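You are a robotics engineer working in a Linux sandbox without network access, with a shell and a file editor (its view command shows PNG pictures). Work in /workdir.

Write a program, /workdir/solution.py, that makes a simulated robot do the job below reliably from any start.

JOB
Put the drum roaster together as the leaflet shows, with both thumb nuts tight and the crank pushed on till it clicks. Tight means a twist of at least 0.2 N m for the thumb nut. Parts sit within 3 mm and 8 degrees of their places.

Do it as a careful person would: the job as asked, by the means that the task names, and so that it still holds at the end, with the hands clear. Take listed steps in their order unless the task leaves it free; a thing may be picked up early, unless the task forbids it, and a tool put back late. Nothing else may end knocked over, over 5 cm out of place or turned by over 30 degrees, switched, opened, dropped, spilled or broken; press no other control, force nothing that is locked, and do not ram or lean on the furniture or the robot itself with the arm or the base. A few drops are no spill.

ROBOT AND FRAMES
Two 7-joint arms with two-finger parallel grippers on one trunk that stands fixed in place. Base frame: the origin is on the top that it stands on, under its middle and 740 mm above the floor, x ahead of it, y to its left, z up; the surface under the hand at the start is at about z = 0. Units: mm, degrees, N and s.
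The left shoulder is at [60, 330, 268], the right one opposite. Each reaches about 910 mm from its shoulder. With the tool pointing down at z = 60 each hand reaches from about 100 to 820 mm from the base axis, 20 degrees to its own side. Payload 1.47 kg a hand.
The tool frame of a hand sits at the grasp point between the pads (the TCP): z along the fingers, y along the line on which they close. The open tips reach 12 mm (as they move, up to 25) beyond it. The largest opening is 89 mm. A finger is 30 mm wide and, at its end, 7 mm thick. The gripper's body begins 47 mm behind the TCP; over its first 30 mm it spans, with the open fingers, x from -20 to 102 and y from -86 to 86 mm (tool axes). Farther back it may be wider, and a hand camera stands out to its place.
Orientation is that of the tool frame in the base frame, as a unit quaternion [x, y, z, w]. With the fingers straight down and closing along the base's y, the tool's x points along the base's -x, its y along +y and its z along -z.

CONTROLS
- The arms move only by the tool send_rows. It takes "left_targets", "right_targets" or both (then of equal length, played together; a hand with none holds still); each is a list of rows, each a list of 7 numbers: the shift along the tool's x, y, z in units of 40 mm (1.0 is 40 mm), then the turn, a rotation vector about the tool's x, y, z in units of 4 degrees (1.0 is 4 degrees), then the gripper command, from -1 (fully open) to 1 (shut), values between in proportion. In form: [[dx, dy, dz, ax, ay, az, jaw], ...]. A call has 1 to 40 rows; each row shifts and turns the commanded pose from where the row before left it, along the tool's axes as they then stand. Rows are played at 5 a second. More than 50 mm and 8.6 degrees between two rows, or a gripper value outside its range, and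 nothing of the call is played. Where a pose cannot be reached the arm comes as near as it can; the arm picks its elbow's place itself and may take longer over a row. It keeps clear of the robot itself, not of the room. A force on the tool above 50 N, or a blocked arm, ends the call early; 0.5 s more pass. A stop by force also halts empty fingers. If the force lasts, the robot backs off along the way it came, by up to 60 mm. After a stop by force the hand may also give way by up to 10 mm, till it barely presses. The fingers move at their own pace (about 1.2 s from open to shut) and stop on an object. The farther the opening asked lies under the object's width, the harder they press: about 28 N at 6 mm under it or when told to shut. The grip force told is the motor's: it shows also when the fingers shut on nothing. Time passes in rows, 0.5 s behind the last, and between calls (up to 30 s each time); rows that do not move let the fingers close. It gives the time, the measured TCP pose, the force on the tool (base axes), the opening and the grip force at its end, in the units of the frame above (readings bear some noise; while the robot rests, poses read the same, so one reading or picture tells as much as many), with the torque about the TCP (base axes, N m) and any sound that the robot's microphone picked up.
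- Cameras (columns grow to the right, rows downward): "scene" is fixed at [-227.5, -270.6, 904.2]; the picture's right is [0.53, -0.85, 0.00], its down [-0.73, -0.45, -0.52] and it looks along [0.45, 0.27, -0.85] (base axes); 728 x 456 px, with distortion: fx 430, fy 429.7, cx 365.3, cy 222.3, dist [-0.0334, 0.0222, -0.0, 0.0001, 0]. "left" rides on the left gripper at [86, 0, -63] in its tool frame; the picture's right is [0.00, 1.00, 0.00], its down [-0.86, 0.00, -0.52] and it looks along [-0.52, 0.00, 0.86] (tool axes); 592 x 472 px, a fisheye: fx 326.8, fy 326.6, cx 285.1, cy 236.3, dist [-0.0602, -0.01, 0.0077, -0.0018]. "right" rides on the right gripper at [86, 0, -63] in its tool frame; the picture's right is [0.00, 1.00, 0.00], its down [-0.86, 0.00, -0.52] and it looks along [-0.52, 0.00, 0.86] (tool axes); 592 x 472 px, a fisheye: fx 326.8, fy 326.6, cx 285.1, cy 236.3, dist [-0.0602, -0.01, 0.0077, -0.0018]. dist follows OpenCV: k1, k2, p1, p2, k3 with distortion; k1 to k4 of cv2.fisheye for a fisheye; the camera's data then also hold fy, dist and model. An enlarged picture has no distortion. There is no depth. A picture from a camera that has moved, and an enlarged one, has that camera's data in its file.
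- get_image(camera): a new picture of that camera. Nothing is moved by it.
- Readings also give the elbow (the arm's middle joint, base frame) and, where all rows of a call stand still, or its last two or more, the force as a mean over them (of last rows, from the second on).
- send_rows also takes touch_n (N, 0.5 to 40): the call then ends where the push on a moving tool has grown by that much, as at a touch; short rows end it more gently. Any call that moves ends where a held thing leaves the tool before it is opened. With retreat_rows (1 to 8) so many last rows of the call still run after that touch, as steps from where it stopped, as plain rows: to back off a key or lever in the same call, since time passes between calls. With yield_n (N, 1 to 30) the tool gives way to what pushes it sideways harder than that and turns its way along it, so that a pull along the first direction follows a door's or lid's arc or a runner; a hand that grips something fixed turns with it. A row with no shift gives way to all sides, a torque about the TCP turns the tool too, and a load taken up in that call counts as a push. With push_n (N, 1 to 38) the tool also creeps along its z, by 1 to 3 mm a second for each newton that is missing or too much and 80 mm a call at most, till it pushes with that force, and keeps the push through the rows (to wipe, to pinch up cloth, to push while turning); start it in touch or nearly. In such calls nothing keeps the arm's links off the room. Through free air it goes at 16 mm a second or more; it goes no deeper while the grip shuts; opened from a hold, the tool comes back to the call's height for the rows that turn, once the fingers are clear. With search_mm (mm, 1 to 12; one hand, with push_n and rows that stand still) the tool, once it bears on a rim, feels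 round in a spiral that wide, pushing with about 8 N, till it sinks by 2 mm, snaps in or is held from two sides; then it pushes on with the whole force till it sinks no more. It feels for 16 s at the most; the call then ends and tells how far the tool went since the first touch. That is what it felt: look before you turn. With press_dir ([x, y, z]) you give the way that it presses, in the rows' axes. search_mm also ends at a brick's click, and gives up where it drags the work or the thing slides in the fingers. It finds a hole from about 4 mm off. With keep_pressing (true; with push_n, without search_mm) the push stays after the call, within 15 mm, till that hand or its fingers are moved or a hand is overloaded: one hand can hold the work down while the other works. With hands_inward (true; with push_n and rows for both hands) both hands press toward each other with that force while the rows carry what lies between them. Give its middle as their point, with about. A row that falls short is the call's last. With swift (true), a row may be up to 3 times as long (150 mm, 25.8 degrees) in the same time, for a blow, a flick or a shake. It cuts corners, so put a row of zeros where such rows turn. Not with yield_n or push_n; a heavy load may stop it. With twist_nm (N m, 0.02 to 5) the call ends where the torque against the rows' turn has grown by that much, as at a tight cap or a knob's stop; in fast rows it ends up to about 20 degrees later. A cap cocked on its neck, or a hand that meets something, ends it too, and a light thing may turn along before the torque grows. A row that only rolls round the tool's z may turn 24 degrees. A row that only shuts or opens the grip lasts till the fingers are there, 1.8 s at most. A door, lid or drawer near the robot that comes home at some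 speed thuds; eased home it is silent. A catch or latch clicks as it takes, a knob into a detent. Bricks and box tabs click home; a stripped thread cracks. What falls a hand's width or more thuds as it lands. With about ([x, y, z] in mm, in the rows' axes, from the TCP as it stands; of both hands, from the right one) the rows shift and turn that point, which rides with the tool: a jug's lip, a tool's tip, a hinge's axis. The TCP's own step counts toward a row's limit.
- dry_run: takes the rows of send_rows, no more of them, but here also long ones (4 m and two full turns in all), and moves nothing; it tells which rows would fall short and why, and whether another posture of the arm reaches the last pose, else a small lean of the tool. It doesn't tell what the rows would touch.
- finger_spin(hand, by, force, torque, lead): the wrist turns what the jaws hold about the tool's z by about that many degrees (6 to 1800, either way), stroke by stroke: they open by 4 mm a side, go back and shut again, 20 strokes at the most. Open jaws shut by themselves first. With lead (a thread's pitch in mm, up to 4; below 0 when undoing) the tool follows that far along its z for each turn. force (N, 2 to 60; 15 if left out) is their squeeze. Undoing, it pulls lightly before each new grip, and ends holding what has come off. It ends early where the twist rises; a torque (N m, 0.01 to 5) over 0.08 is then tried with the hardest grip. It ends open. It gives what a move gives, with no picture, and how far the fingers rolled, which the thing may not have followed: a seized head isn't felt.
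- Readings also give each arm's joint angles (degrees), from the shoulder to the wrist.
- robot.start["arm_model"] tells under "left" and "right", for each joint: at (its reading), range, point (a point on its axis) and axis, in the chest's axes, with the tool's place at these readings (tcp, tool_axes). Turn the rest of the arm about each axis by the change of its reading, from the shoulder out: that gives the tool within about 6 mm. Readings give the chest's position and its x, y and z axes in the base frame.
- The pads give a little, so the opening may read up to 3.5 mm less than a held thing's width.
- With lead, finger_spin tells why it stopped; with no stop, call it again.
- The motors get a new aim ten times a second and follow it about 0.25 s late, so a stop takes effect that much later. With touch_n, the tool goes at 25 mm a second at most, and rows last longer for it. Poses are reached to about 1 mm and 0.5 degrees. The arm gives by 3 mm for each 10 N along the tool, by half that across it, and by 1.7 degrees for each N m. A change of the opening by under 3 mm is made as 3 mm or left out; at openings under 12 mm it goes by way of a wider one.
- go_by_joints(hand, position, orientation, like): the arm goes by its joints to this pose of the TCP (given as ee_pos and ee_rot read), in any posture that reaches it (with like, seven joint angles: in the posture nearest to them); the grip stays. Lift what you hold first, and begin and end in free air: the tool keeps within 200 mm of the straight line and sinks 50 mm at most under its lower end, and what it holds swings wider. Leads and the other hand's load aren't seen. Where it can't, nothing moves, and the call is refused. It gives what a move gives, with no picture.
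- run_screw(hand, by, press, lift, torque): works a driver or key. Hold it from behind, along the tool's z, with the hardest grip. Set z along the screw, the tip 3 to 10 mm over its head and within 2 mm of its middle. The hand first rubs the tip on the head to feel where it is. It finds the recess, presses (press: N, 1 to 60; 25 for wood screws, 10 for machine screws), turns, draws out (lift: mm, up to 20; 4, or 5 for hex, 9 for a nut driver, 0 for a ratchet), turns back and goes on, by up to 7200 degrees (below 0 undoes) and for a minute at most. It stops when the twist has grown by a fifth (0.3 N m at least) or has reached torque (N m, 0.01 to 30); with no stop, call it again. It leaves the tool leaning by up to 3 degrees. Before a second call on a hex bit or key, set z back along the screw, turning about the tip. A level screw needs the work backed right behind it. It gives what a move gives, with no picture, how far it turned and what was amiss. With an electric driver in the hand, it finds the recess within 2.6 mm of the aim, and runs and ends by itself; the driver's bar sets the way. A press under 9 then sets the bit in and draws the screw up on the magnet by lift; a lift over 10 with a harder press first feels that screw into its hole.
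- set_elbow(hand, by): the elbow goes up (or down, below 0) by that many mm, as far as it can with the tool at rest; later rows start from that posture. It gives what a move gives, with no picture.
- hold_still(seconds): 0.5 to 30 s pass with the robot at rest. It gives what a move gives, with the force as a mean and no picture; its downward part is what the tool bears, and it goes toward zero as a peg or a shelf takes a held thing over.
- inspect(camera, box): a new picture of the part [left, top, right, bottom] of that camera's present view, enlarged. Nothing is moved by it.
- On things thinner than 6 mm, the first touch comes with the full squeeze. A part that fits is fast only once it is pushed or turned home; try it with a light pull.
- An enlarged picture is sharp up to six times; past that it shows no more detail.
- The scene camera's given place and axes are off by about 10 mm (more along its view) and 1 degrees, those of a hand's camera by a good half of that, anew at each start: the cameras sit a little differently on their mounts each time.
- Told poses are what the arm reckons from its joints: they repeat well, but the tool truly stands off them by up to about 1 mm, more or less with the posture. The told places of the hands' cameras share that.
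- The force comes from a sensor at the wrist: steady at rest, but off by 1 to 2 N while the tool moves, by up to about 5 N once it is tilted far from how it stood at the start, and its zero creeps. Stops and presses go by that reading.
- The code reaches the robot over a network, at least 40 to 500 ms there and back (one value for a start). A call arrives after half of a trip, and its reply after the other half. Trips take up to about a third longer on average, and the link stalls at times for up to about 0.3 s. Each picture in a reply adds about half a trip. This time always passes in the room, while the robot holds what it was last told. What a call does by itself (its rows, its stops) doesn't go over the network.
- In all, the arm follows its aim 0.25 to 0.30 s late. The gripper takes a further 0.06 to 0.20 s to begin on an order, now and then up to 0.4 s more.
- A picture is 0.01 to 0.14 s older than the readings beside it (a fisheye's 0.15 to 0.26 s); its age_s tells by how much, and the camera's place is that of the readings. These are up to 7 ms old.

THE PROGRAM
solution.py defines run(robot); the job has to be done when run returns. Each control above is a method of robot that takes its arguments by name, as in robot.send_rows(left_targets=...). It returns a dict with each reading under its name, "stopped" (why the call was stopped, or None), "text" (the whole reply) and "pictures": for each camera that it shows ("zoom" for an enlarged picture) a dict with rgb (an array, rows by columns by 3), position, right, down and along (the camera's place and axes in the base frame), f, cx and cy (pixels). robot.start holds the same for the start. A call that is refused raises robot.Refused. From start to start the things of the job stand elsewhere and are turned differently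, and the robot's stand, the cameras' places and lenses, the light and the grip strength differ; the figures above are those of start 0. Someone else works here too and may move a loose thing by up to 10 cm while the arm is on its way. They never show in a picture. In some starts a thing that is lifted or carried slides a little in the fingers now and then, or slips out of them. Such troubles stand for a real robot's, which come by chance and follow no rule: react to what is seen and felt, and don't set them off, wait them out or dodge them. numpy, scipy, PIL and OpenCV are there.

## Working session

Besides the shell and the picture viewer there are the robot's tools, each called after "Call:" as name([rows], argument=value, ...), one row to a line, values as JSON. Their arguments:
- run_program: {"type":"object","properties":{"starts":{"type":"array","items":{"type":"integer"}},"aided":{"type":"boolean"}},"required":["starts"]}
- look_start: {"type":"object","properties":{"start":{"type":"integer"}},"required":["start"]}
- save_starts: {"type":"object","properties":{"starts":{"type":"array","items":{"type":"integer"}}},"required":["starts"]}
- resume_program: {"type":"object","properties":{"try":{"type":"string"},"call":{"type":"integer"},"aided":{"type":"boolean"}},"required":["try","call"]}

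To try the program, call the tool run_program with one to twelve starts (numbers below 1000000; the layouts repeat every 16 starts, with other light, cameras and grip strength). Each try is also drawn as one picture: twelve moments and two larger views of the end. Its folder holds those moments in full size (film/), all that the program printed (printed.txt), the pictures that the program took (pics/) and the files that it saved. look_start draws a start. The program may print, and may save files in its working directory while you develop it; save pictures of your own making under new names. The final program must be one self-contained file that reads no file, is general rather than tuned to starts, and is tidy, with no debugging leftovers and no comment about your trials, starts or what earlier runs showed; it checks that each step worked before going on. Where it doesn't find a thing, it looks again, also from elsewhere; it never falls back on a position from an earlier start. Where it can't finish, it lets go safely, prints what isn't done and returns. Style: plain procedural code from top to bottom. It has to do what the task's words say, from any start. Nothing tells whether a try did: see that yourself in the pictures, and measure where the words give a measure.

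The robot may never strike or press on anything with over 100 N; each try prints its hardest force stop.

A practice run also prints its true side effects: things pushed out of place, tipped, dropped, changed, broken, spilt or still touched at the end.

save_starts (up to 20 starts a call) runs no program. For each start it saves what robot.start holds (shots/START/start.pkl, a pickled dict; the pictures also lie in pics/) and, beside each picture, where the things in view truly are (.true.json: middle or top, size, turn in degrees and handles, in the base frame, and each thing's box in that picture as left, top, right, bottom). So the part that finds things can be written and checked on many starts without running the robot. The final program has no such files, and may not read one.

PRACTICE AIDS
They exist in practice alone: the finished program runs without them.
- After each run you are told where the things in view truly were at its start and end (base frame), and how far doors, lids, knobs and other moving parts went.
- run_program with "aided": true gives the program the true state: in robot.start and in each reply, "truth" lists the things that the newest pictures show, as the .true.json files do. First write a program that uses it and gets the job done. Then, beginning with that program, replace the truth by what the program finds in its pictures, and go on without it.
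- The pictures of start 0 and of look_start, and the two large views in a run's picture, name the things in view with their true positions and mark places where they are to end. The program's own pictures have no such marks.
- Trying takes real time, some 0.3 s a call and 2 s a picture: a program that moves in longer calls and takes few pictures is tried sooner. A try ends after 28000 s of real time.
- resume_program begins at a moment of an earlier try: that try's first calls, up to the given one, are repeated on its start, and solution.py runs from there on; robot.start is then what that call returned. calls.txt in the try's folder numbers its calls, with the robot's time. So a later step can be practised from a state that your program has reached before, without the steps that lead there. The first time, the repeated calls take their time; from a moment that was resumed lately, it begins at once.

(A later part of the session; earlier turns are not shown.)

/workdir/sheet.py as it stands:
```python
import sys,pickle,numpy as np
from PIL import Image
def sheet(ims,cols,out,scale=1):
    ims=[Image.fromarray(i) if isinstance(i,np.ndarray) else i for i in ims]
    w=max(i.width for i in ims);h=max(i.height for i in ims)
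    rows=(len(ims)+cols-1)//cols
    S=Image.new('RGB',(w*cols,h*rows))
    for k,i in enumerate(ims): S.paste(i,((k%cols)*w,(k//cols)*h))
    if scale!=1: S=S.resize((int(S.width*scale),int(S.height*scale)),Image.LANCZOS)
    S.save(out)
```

View /workdir/v/a.png

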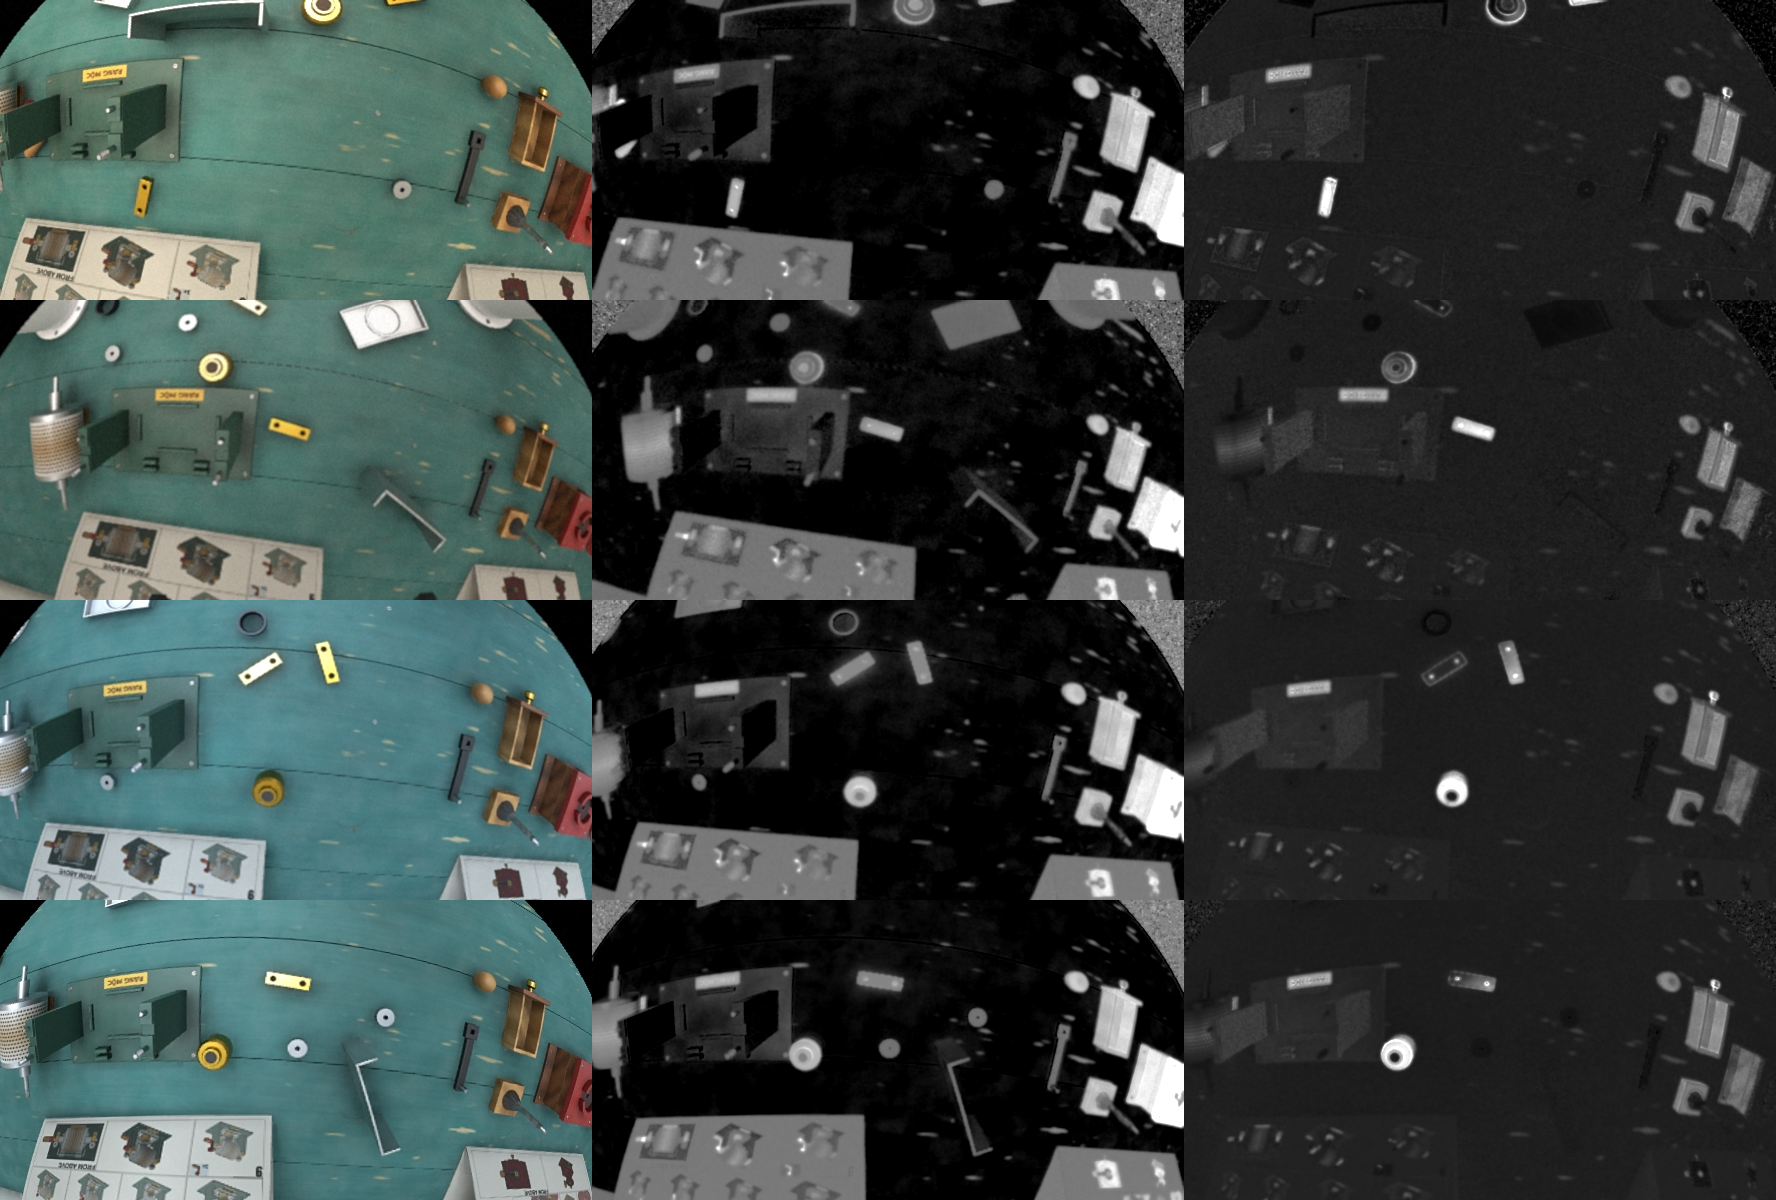

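```bash
cd /workdir; ls; ls src runs; cat src/a_base.py
```

```text
ex.py
fitter.py
geo.py
lib0.py
m1.py
m2.py
m3.py
m4.py
pics
runs
sheet.py
shots
solution.py
src
start0
t1.py
v
runs:
002_start0
003_start0
004_start12
005_start12

src:
a_base.py
b_vision.py
"""Assemble the drum roaster.

The hand cameras are calibrated on the roaster's stand and the bench is surveyed. Then each part is
located closely, picked up, measured in the hand, lined up with its seat, lowered by touch and checked.
Lengths are in mm, angles in degrees, and poses are 4 x 4 matrices in the base frame.
"""
import itertools

import cv2
import numpy as np
from scipy.optimize import least_squares
from scipy.spatial.transform import Rotation

HANDS = ("right", "left")
AXES = np.eye(3)
state = {}


class Trouble(Exception):
    """A step did not work out."""


# ---------------------------------------------------------------- poses

def frame(at=(0, 0, 0), rx=0.0, ry=0.0, rz=0.0):
    """A pose at a point, turned about x, then y, then z."""
    pose = np.eye(4)
    pose[:3, 3] = at
    for axis, angle in zip(AXES, (rx, ry, rz)):
        if angle:
            pose[:3, :3] = cv2.Rodrigues(axis * np.radians(angle))[0] @ pose[:3, :3]
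    return pose


def twist(vector):
    """A pose from a shift and a rotation vector."""
    pose = frame(vector[:3])
    pose[:3, :3] = cv2.Rodrigues(np.radians(np.asarray(vector[3:], float)))[0]
    return pose


def untwist(pose):
    return np.r_[pose[:3, 3], Rotation.from_matrix(pose[:3, :3]).as_rotvec(degrees=True)]


def inverse(pose):
    return np.linalg.inv(pose)


def transform(pose, points):
    return np.asarray(points, float) @ pose[:3, :3].T + pose[:3, 3]


def shifted(pose, by):
    return frame(by) @ pose


def raised(pose, by):
    return shifted(pose, (0, 0, by))


def heading(pose):
    return np.degrees(np.arctan2(pose[1, 0], pose[0, 0]))


def gap(a, b):
    """Distance and angle between two poses."""
    difference = untwist(inverse(a) @ b)
    return np.linalg.norm(difference[:3]), np.linalg.norm(difference[3:])


def angle_between(a, b):
    return np.degrees(np.arccos(np.clip(a @ b, -1, 1)))


def span(limit, step):
    count = int(limit / step + 1e-6)
    return np.arange(-count, count + 1) * float(step)


# ---------------------------------------------------------------- shapes
# A shape holds points on its sharp edges with their directions, points on the axes of its round
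# faces (for their outlines) and convex solids, each given by its bounding planes.

def shape(*pieces):
    return {key: np.concatenate([np.zeros((0, width))] + [piece[key] for piece in pieces if key in piece])
            for key, width in (("edges", 6), ("rounds", 9))} | {
        "solids": [solid for piece in pieces for solid in piece.get("solids", [])]}


def line(a, b, spacing):
    a, b = np.array(a, float), np.array(b, float)
    length = np.linalg.norm(b - a)
    count = max(1, int(length / spacing))
    share = (np.arange(count)[:, None] + 0.5) / count
    return {"edges": np.c_[a + share * (b - a), np.tile((b - a) / length, (count, 1))]}


def rectangle(x0, x1, y0, y1, z, spacing):
    corners = [(x0, y0, z), (x1, y0, z), (x1, y1, z), (x0, y1, z)]
    return shape(*[line(corners[i - 1], corners[i], spacing) for i in range(4)])


def circle(centre, radius, spacing, axis=2):
    u, v = AXES[(axis + 1) % 3], AXES[(axis + 2) % 3]
    a = np.linspace(0, 2 * np.pi, max(8, int(2 * np.pi * radius / spacing)), endpoint=False)[:, None]
    return {"edges": np.c_[centre + radius * (np.cos(a) * u + np.sin(a) * v), np.cos(a) * v - np.sin(a) * u]}


def block(x0, x1, y0, y1, z0, z1):
    low, high = np.minimum([x0, y0, z0], [x1, y1, z1]), np.maximum([x0, y0, z0], [x1, y1, z1])
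    return {"solids": [np.r_[np.c_[AXES, -high], np.c_[-AXES, low]]]}


def box(x0, x1, y0, y1, z0, z1, spacing):
    uprights = [line((x, y, z0), (x, y, z1), spacing) for x in (x0, x1) for y in (y0, y1)]
    return shape(rectangle(x0, x1, y0, y1, z0, spacing), rectangle(x0, x1, y0, y1, z1, spacing),
                 block(x0, x1, y0, y1, z0, z1), *uprights)


def turned(origin, profile, spacing, axis=2, smooth=()):
    """A body of revolution from (height, radius) pairs; the pairs listed in smooth show no edge."""
    origin, along = np.array(origin, float), AXES[axis]
    a = np.arange(20)[:, None] * np.pi / 10
    around = np.cos(a) * AXES[(axis + 1) % 3] + np.sin(a) * AXES[(axis + 2) % 3]
    pieces = [circle(origin + t * along, r, spacing, axis) for i, (t, r) in enumerate(profile) if i not in smooth]
    for (t0, r0), (t1, r1) in zip(profile, profile[1:]):
        if t1 == t0:
            continue
        slope, count = (r1 - r0) / (t1 - t0), int((t1 - t0) / spacing)
        normals = around - slope * along
        sides = np.c_[normals, -normals @ (origin + t0 * along) - 0.988 * r0] / np.hypot(1, slope)
        ends = [np.r_[along, -origin[axis] - t1], np.r_[-along, origin[axis] + t0]]
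        rounds = [np.r_[origin + (t0 + s * (t1 - t0)) * along, along, r0 + s * (r1 - r0), slope, side]
                  for s in (np.arange(count) + 0.5) / max(count, 1) for side in (-1, 1) if abs(slope) < 0.5]
        pieces.append({"solids": [np.r_[sides, ends]], "rounds": np.reshape(rounds, (-1, 9))})
    return shape(*pieces)


def solids_at(form, pose):
    back = inverse(pose)
    return [solid @ back for solid in form["solids"]]


def distances(solids, points):
    """For each point, the least distance (a safe lower bound) to any of the solids."""
    if not solids:
        return np.full(len(points), 1e3)
    planes = np.concatenate(solids)
    starts = np.cumsum([0] + [len(solid) for solid in solids[:-1]])
    return np.maximum.reduceat(planes[:, :3] @ points.T + planes[:, 3:], starts).min(0)


def hidden(solids, points, eye):
    """Which points the solids hide from the eye."""
    covered = np.zeros(len(points), bool)
    for planes in solids:
        a = points @ planes[:, :3].T + planes[:, 3] + 0.15
        b = planes[:, :3] @ eye + planes[:, 3] + 0.15
        t = a / np.where(a == b, 1e-9, a - b)
        enter = np.where((a > 0) & (b <= 0), t, 0).max(1)
        leave = np.where((a <= 0) & (b > 0), t, 1).min(1)
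        covered |= (enter < leave) & ~((a > 0) & (b > 0)).any(1)
    return covered


# ---------------------------------------------------------------- the roaster
# The stand's x runs along the drum toward the crank, its y toward the back, its z up from the bench.

PLATE, POST_TOP, STUD_TOP, POST_X, PIN_Y = 3.0, 121.5, 149.6, 85.0, 18.0


def rail(x0, x1, y0, y1, top):
    return shape(box(x0, x1, y0, y1, PLATE, top - 1.5, 7),
                 rectangle(x0 + 1.5, x1 - 1.5, y0 + 1.5, y1 - 1.5, top, 7))


def stand_shape():
    pieces = [rectangle(-108.5, 108.5, -58.5, 70.3, PLATE, 7), block(-108.5, 108.5, -58.5, 70.3, 0, PLATE),
              rectangle(-35, 35, -56, -39.9, PLATE + 0.2, 3), rail(-30, 30, 30, 36, 9.7), rail(-30, 30, -36, -30, 9.7)]
    for side in (-1, 1):
        x = side * POST_X
        pieces += [circle((side * 100.9, y, PLATE + 0.6), 2.65, 1.5) for y in (-50, 61.9)]
        pieces += [rail(side * 59 - 3, side * 59 + 3, -20, 20, 9.7),
                   rail(side * 39 - 11, side * 39 + 11, 46, 53, 18.7), rail(side * 39 - 11, side * 39 + 11, 57, 64, 18.7),
                   box(x - 6.8, x + 6.8, -27.8, 27.8, PLATE, 117, 7),
                   box(x - 6.8, x + 6.8, -27.8, -5.5, 117, POST_TOP, 2.5),
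                   box(x - 6.8, x + 6.8, 5.5, 27.8, 117, POST_TOP, 2.5),
                   turned((x, -PIN_Y, 0), [(POST_TOP, 3), (129.1, 3), (131.6, 1.8)], 1.2, smooth=[1]),
                   turned((x, PIN_Y, 0), [(POST_TOP, 3), (136, 3), (148.1, 3), (STUD_TOP, 2)], 1.2, smooth=[2])]
    return shape(*pieces)


SHAPES = {
    "stand": stand_shape(),
    "pan": shape(*[box(s * 52.6, s * 55, -29, 29, 0, 18, 3) for s in (-1, 1)],
                 *[box(-52.6, 52.6, s * 26.6, s * 29, 0, 18, 3) for s in (-1, 1)],
                 block(-55, 55, -29, 29, 0, 2), circle((0, 0, 9), 23, 3), circle((0, 0, 9), 25.5, 3)),
    "burner": shape(turned((0, 0, 0), [(0, 21), (29.2, 21), (32.2, 18), (32.2, 12), (39.5, 12), (40.8, 10.85)], 2.5),
                    circle((0, 0, 41), 7.9, 2.5)),
    "ring": shape(turned((0, 0, 0), [(0, 17), (18, 17)], 2), circle((0, 0, 18), 14.1, 2)),
    "screen": shape(rectangle(-62, 62, 10.4, 13, 95, 2), box(-62, 62, 10.4, 13, 0, 95, 9),
                    *[rectangle(s * 59.4, s * 62, -13, 10.4, 95, 2) for s in (-1, 1)],
                    *[box(s * 59.4, s * 62, -13, 10.4, 0, 95, 9) for s in (-1, 1)]),
    "drum": shape(turned((0, 0, 0), [(-48, 45), (48, 45)], 5, axis=0),
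                  *[circle((x, 0, 0), 45, 5, axis=0) for x in (-40, 40)],
                  turned((0, 0, 0), [(-99.4, 5), (-76.5, 5), (-76.5, 11), (-48, 11)], 2, axis=0),
                  turned((0, 0, 0), [(48, 11), (76.5, 11), (76.5, 5), (101.2, 5), (101.2, 4), (114.5, 4), (117, 2.8)],
                         2, axis=0, smooth=[4, 5])),
    "cap": shape(box(-8, 8, -27, 27, 0, 14, 2), *[circle((0, y, 14), 3.8, 1.2) for y in (-PIN_Y, PIN_Y)]),
    "nut": shape(turned((0, 0, 0), [(4, 12.4), (14, 12.1)], 1.5), circle((0, 0, 14), 3.35, 1)),
    "crank": shape(turned((0, 0, 0), [(0, 11), (18, 11), (21, 10)], 2, axis=0, smooth=[1]),
                   circle((0, 0, 0), 4.6, 2, axis=0), box(1, 6.8, 9, 61.7, -6.8, 6.8, 2.5),
                   turned((0, 54, 0), [(7, 7), (14, 10), (45, 11), (56, 9), (59, 5)], 2.5, axis=0, smooth=[1, 2, 4])),
    "drum rest": shape(block(-32, 32, -40, 40, 0, 12)),
    "leaflet": shape({"solids": [np.r_[block(-215, 215, 0, 195, 0, 268)["solids"][0], [[0, -0.892, 0.452, 0]]]]}),
}


# ---------------------------------------------------------------- the hand

def tip_depth(opening):
    """How far the fingertips reach beyond the TCP."""
    return np.interp(opening, [0, 16, 30, 45, 60, 70, 89], [24.8, 25.3, 24.9, 23.5, 21.2, 18.9, 12.3])


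def finger_boxes(opening):
    tip, inner = tip_depth(opening), opening / 2
    return [(x0, x1, side * y0, side * y1, z0, z1) for side in (-1, 1) for x0, x1, y0, y1, z0, z1 in (
        (-15.3, 15.3, inner, inner + 7, tip - 42, tip),
        (-8.5, 8.5, inner + 7, inner + 13, tip - 42, tip - 10),
        (-14, 14, inner + 2, inner + 19, -47, tip - 39),
        (-9, 9, inner + 19, inner + 35, -65, tip - 47),
        (-9, 9, inner + 35, 53 + 0.39 * opening, -68 - 0.2 * opening, tip - 57))]


BODY_BOXES = [(-21, 29, -52, 52, -80, -45), (-38, 38, -52, 52, -185, -80), (-56, -38, -20, 20, -116, -79),
              (38, 78, -7, 7, -125, -82), (75, 110, -16, 16, -95, -47)]


def hand_points(opening):
    """Points all over the surface of the hand, in the tool frame."""
    points = []
    for x0, x1, y0, y1, z0, z1 in finger_boxes(opening) + BODY_BOXES:
        spacing = 8 if z1 > -40 else 16
        ticks = [np.linspace(a, b, 2 + int(abs(b - a) / spacing)) for a, b in ((x0, x1), (y0, y1), (z0, z1))]
        grid = np.stack(np.meshgrid(*ticks, indexing="ij"), -1)
        skin = np.ones(grid.shape[:3], bool)
        skin[1:-1, 1:-1, 1:-1] = False
        points.append(grid[skin])
    return np.concatenate(points)


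def finger_solids(tool, opening):
    """The fingers, a little enlarged, as things that block the view."""
    boxes = [block(x0 - 1.5, x1 + 1.5, min(y0, y1) - 1.5, max(y0, y1) + 1.5, z0, z1 + 1.5)
             for x0, x1, y0, y1, z0, z1 in finger_boxes(opening)]
    return solids_at(shape(*boxes, block(*BODY_BOXES[0])), tool)
```

```bash
cd /workdir; cat src/b_vision.py; cat lib0.py; cat t1.py
```

```text
# ---------------------------------------------------------------- cameras

def make_view(picture, hand):
    """A picture with the told pose of its camera and the state of the hand."""
    told = frame(picture["position"])
    told[:3, :3] = Rotation.from_matrix(np.array([picture["right"], picture["down"], picture["along"]]).T).as_matrix()
    return dict(picture, hand=hand, told=told, tool=tool_pose(hand), opening=opening_of(hand))


def camera_pose(view):
    return view["told"] @ state["mount"][view["hand"]]


def project(view, points):
    camera = camera_pose(view)
    local = (points - camera[:3, 3]) @ camera[:3, :3]
    if view.get("model") != "fisheye":
        return local[..., :2] / np.maximum(local[..., 2:], 1e-3) * view["f"] + [view["cx"], view["cy"]]
    radius = np.linalg.norm(local[..., :2], axis=-1) + 1e-9
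    angle = np.minimum(np.arctan2(radius, local[..., 2]), 1.4)
    bent = angle * np.polyval([*view["dist"][::-1], 1], angle ** 2)
    return local[..., :2] * (bent / radius)[..., None] * [view["f"], view["fy"]] + [view["cx"], view["cy"]]


def in_picture(view, pixels):
    height, width = view["rgb"].shape[:2]
    inside = ((pixels > 4) & (pixels < [width - 5, height - 5])).all(-1)
    if view.get("model") == "fisheye":
        inside &= np.linalg.norm(pixels - [view["cx"], view["cy"]], axis=-1) < 0.92 * view["f"]
    return inside


def sample(image, pixels):
    pixels = np.clip(pixels, -10, 2000).astype(np.float32)
    return cv2.remap(image, pixels[..., 0], pixels[..., 1], cv2.INTER_LINEAR, borderMode=cv2.BORDER_REPLICATE)


def wide_view(hand):
    return make_view(state["robot"].get_image(camera=hand)["pictures"][hand], hand)


def close_view(hand, points, margin=10):
    """An enlarged picture of the given points, with a margin in mm."""
    lens = state["lens"][hand]
    now = dict(lens, told=tool_pose(hand) @ inverse(lens["tool"]) @ lens["told"])
    pixels = project(now, np.asarray(points, float))
    pad = margin * lens["f"] / np.linalg.norm(np.mean(points, 0) - now["told"][:3, 3])
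    limit = np.array(lens["rgb"].shape[1::-1]) - 1
    low = np.clip(pixels.min(0) - pad, 0, limit - 60)
    high = np.clip(pixels.max(0) + pad, low + 60, limit)
    reply = state["robot"].inspect(camera=hand, box=[int(v) for v in (*low, *high)])
    return make_view(reply["pictures"]["zoom"], hand)


# ---------------------------------------------------------------- fitting shapes to pictures

def tones(view):
    if "tones" not in view:
        view["tones"] = cv2.GaussianBlur(np.sqrt(view["rgb"].astype(np.float32) + 8) * 20, (0, 0), 0.8)
    return view["tones"]


def outline(form, pose, view, blockers=()):
    """The points of a shape's edges that a view shows, their edge normals in it, and its pixels per mm."""
    eye = camera_pose(view)[:3, 3]
    local_eye = transform(inverse(pose), eye)
    centre, axis, (radius, slope, side) = form["rounds"][:, :3], form["rounds"][:, 3:6], form["rounds"][:, 6:].T
    height = ((local_eye - centre) * axis).sum(1)
    toward = local_eye - centre - height[:, None] * axis
    reach = np.linalg.norm(toward, axis=1) + 1e-9
    cosine = np.clip((radius + slope * height) / reach, -1, 1)
    outward = (cosine[:, None] * toward + (side * np.sqrt(1 - cosine ** 2))[:, None] * np.cross(axis, toward))
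    outward /= reach[:, None]
    points = np.r_[form["edges"][:, :3], centre + radius[:, None] * outward]
    tangents = np.r_[form["edges"][:, 3:], axis + slope[:, None] * outward]
    world = transform(pose, points)
    pixels = project(view, world)
    along = project(view, transform(pose, points + 0.1 * tangents)) - pixels
    length = np.linalg.norm(along, axis=1)
    scale = view["f"] / np.linalg.norm(world - eye, axis=1)
    keep = np.flatnonzero(in_picture(view, pixels) & (length > 0.02 * scale))
    keep = keep[~hidden(form["solids"], points[keep], local_eye)]
    keep = keep[~hidden(finger_solids(view["tool"], view["opening"]) + list(blockers), world[keep], eye)]
    return points[keep], (along[keep] / length[keep, None]) @ [[0, 1], [-1, 0]], scale[keep]


def edges_across(view, pixels, normals, reach):
    """Offsets (pixels) and strengths (0 to 1) of the picture's edges along each normal."""
    steps = np.arange(-reach - 3, reach + 4, dtype=float)
    paths = pixels[:, None] + steps[None, :, None] * normals[:, None]
    sideways = (normals @ [[0, 1], [-1, 0]])[:, None]
    profile = sum(sample(tones(view), paths + k * sideways) for k in (-2, 0, 2)) / 3
    slope = np.linalg.norm(profile[:, 2:] - profile[:, :-2], axis=2) / 2
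    before, peak, after = slope[:, :-2], slope[:, 1:-1], slope[:, 2:]
    is_edge = (peak >= before) & (peak > after) & (peak > 2) & (peak > 0.15 * peak.max(1, keepdims=True))
    offsets = steps[2:-2] + 0.5 * (before - after) / np.minimum(before - 2 * peak + after, -1e-6)
    return np.where(is_edge, offsets, 1e3), np.where(is_edge, np.minimum(peak / 12, 1), 0)


def fit(kind, pose, views, freedom, reaches=(3, 1.5, 0.8, 0.5), blockers=(), pivot=None):
    """Refine a pose so that the shape's edges meet those in the views.

    freedom holds the expected errors along and about the axes of the pivot (the pose itself if left out).
    Returns the pose and the share of the edge points that found an edge.
    """
    pivot = pose if pivot is None else pivot
    relative, prior, change = inverse(pivot) @ pose, np.asarray(freedom, float) ** -2, np.zeros(6)
    for reach in reaches:
        slopes, offsets, strengths, pixel_sizes = [], [], [], []
        poses = [pivot @ twist(change + nudge) @ relative for nudge in np.r_[np.zeros((1, 6)), 0.01 * np.eye(6)]]
        for view in views:
            points, normals, scale = outline(SHAPES[kind], poses[0], view, blockers)
            if len(points) < 5:
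                continue
            pixels = np.array([project(view, transform(p, points)) for p in poses])
            slopes.append(((pixels[1:] - pixels[0]) * normals).sum(2).T / 0.01 / scale[:, None])
            offset, strength = edges_across(view, pixels[0], normals, int(max(2, reach * scale.mean())) + 1)
            offsets.append(offset / scale[:, None])
            strengths.append(strength)
            pixel_sizes.append(1 / scale)
        if sum(len(s) for s in slopes) < 15:
            return pose, 0.0
        width = max(o.shape[1] for o in offsets)
        offsets, strengths = [np.concatenate([np.pad(a, ((0, 0), (0, width - a.shape[1]))) for a in arrays])
                              for arrays in (offsets, strengths)]
        slopes, pixel_sizes = np.concatenate(slopes), np.concatenate(pixel_sizes)
        rows, move = np.arange(len(slopes)), np.zeros(6)
        for tolerance in np.geomspace(reach, reach / 3, 7):
            spread = np.hypot(tolerance, 0.6 * pixel_sizes)
            weights = strengths * np.exp(-0.5 * ((offsets - (slopes @ move)[:, None]) / spread[:, None]) ** 2)
            best = weights.argmax(1)
            weight = weights[rows, best]
            weighted = slopes.T * (0.2 * weight / spread ** 2)
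            move = np.linalg.solve(weighted @ slopes + np.diag(prior), weighted @ offsets[rows, best] - prior * change)
        change += move
    return pivot @ twist(change) @ relative, float(weight.mean())


def edge_field(view, blur):
    """Per pixel, how clearly an edge runs there and which way (as the doubled angle)."""
    key = ("field", round(max(blur, 0.7), 1))
    if key not in view:
        smooth = cv2.GaussianBlur(tones(view), (0, 0), max(0.5, key[1] / 3))
        gx, gy = (cv2.Sobel(smooth, cv2.CV_32F, dx, 1 - dx) / 8 for dx in (1, 0))
        xx, yy, xy = (gx * gx).sum(2), (gy * gy).sum(2), (gx * gy).sum(2)
        view[key] = cv2.GaussianBlur(np.dstack([xx - yy, 2 * xy]) / (xx + yy + 16)[..., None], (0, 0), key[1])
    return view[key]


def match(kind, pose, views, shifts, turns, blockers=(), pivot=None):
    """The best of a grid of shifts along the pivot's axes and turns about its z."""
    pivot = pose if pivot is None else pivot
    grid = np.array(list(itertools.product(*shifts)), float) @ pivot[:3, :3].T
    step = max(ticks[1] - ticks[0] for ticks in shifts[:2] if len(ticks) > 1)
    best = (-np.inf, pose)
    for turn in turns:
        turned_pose = pivot @ frame(rz=turn) @ inverse(pivot) @ pose
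        total = np.zeros(len(grid))
        for view in views:
            points, normals, scale = outline(SHAPES[kind], turned_pose, view, blockers)
            if len(points) < 5:
                continue
            few = np.linspace(0, len(points) - 1, min(len(points), 250)).astype(int)
            pixels = project(view, transform(turned_pose, points[few]) + grid[:, None])
            field = sample(edge_field(view, 0.4 * step * scale.mean()), pixels) * in_picture(view, pixels)[..., None]
            nx, ny = normals[few].T
            total += (field * np.c_[nx * nx - ny * ny, 2 * nx * ny]).sum(2).mean(1) * len(points)
        if total.max() > best[0]:
            best = (total.max(), shifted(turned_pose, grid[total.argmax()]))
    return best[1]


import numpy as np, cv2, pickle, json
from scipy.spatial.transform import Rotation as Rot
from PIL import Image
S = {}
def note(r):
    S['r'] = r
    return r
def pose(h):
    r = S['r']
    return np.array(r[h+'_ee_pos'], float), Rot.from_quat(r[h+'_ee_rot']).as_matrix()
def down(yaw=0., pitch=0.):
    return Rot.from_euler('z', yaw, degrees=True).as_matrix() @ Rot.from_euler('y', -pitch, degrees=True).as_matrix() @ np.diag([-1., 1, -1])
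def jawcmd(w): return float(np.clip(1 - 2*w/89., -1, 1))
def rows_to(p0, R0, p1, R1, jaw, step=40., turn=7.):
    rv = Rot.from_matrix(R0.T @ R1).as_rotvec()
    n = max(1, int(np.ceil(np.linalg.norm(p1-p0)/step)), int(np.ceil(np.degrees(np.linalg.norm(rv))/turn)))
    out = []
    for i in range(n):
        Ri = R0 @ Rot.from_rotvec(rv*i/n).as_matrix()
        out.append(list(Ri.T @ (p1-p0)/n/40) + list(np.degrees(rv)/n/4) + [jaw])
    return out
def move(robot, h, p, R=None, w=None, step=40., turn=7., **kw):
    p0, R0 = pose(h)
    if R is None: R = R0
    if w is not None: S[h+'w'] = w
    rows = rows_to(p0, R0, np.array(p, float), R, jawcmd(S.get(h+'w', 89)), step, turn)
    for i in range(0, len(rows), 40):
        r = note(robot.send_rows(**{h+'_targets': rows[i:i+40]}, **kw))
        if r['stopped']: print('stopped', r['stopped']); break
    p1, R1 = pose(h)
    print(h, 'to', np.round(p,1), 'at', p1, 'rot err %.2f' % np.degrees(Rot.from_matrix(R1.T@R).magnitude()), 'F', r[h+'_wrist_force'], 'w', r[h+'_grip_width'], 'J', r[h+'_joint angles'])
    return r
PICS = []
def still(robot, h, n=2, w=None):
    if w is not None: S[h+'w'] = w
    return note(robot.send_rows(**{h+'_targets': [[0]*6+[jawcmd(S.get(h+'w', 89))]]*n}))
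def keep(h, pic, tag):
    p, R = pose(h)
    PICS.append(dict(pic, hand=h, p=p, R=R, tag=tag, w=S['r'][h+'_grip_width'], truth=S['r'].get('truth')))
    return PICS[-1]
def snap(robot, h, tag=''):
    return keep(h, robot.get_image(camera=h)['pictures'][h], tag)
def fish_px(h, X):
    p, R = pose(h)
    c = (np.atleast_2d(X) - p) @ R - [86, 0, -63]
    c = c @ np.array([[0,1,0],[-.8564,0,-.5163],[-.5163,0,.8564]]).T
    r = np.hypot(c[:,0], c[:,1]) + 1e-9; t = np.arctan2(r, c[:,2])
    td = t*(1-.0602*t**2-.01*t**4+.0077*t**6-.0018*t**8)
    return c[:,:2]/r[:,None]*td[:,None]*326.8 + [285.1, 236.3], np.linalg.norm(c, axis=1)
def zoom(robot, h, X, rad, tag=''):
    u, d = fish_px(h, np.array(X, float)); u = u[0]; s = 326.8*rad/d[0]
    box = [int(max(0,u[0]-s)), int(max(0,u[1]-s)), int(min(591,u[0]+s)), int(min(471,u[1]+s))]
    try:
        return keep(h, robot.inspect(camera=h, box=box)['pictures']['zoom'], tag)
    except Exception as e: print('zoom failed', e)
def aim(X, yaw, pitch, dist):
    R = down(yaw, pitch)
    return np.array(X, float) - R @ (np.array([86, 0, -63]) + dist*np.array([-.5163,0,.8564])), R
def dump():
    pickle.dump(PICS, open('pics.pkl', 'wb'))
def rodr(v): return cv2.Rodrigues(np.asarray(v, float))[0]
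def fk(h, q):
    m = S['model'][h]; R = np.eye(3); t = np.array([0, 0, 268.]); pts = []; axs = []
    for a, p, d in zip(np.array(m['axis']), np.array(m['point']), np.radians(np.array(q) - m['at'])):
        pts.append(R @ p + t); axs.append(R @ a)
        Q = rodr(a*d); t = t + R @ (p - Q @ p); R = R @ Q
    return R @ m['tcp'] + t, R @ np.array(m['tool_axes']).T, np.array(pts), np.array(axs)
def ik(h, p, R, j3=0.):
    sg = 1 if h == 'right' else -1
    w = p - 150*R[:,2]; az = np.degrees(np.arctan2(w[1] + sg*330, w[0] - 60))
    yaw = np.degrees(np.arctan2(-R[0,1], R[1,1]))
    q = np.array([sg*az - j3, -10, j3, 110, 0, 80, (sg*(az - yaw)) % 360 - 180])
    for it in range(40):
        P, Q, pts, axs = fk(h, q)
        e = np.r_[p - P, 200*Rot.from_matrix(R @ Q.T).as_rotvec()]
        if np.linalg.norm(e) < .05: break
        J = np.c_[np.cross(axs, P - pts), 200*axs].T; J[:,2] = 0
        d = np.degrees(J.T @ np.linalg.solve(J @ J.T + 100*np.eye(6), e))
        q = q + d*min(1, 25/abs(d).max())
    q[6] = (q[6] + 180) % 360 - 180
    lim = np.array(S['model'][h]['range'])
    return q if np.linalg.norm(e) < 1 and (q > lim[:,0] + 3).all() and (q < lim[:,1] - 3).all() else None
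def goj(robot, h, p, R):
    q = ik(h, np.array(p, float), R)
    if q is None: print('no ik', p); return None
    try:
        r = note(robot.go_by_joints(hand=h, position=list(map(float, p)), orientation=list(Rot.from_matrix(R).as_quat()), like=list(q)))
    except robot.Refused as e:
        print('refused', e); return None
    print(h, 'goj', np.round(p), r[h+'_ee_pos'], np.round(q), r[h+'_joint angles'], r['time'], r['stopped'])
    return r
import pickle,sys,time
for f in ('a_base','b_vision'): exec(open(f'src/{f}.py').read())
from sheet import sheet
state['mount']={h:np.eye(4) for h in HANDS}
def tool_pose(h):
    r=state['reading']; T=frame(r[h+'_ee_pos']); T[:3,:3]=Rotation.from_quat(r[h+'_ee_rot']).as_matrix(); return T
def opening_of(h): return state['reading'][h+'_grip_width']
def colours(view):
    rgb=cv2.GaussianBlur(view['rgb'].astype(np.float32),(0,0),.6)+8
    l=np.log(rgb); warm=l[...,0]-l[...,1]
    ok=(rgb[...,1]>30); k=ok&(warm<np.percentile(warm[ok],12)+.12)
    l=l-np.median(l[k],0)
    return np.dstack([l[...,0]-l[...,1],l[...,1]-l[...,2],l[...,1]])
ims=[]
for s in (0,4,9,13):
    state['reading']=pickle.load(open(f'shots/{s}/start.pkl','rb'))
    v=make_view(state['reading']['pictures']['left'],'left'); c=colours(v)
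    ims+= [v['rgb'][:300],np.uint8(np.clip(c[:300,:,0]*300,0,255)),np.uint8(np.clip(c[:300,:,1]*250+30,0,255))]
sheet(ims,3,'v/a.png')
```

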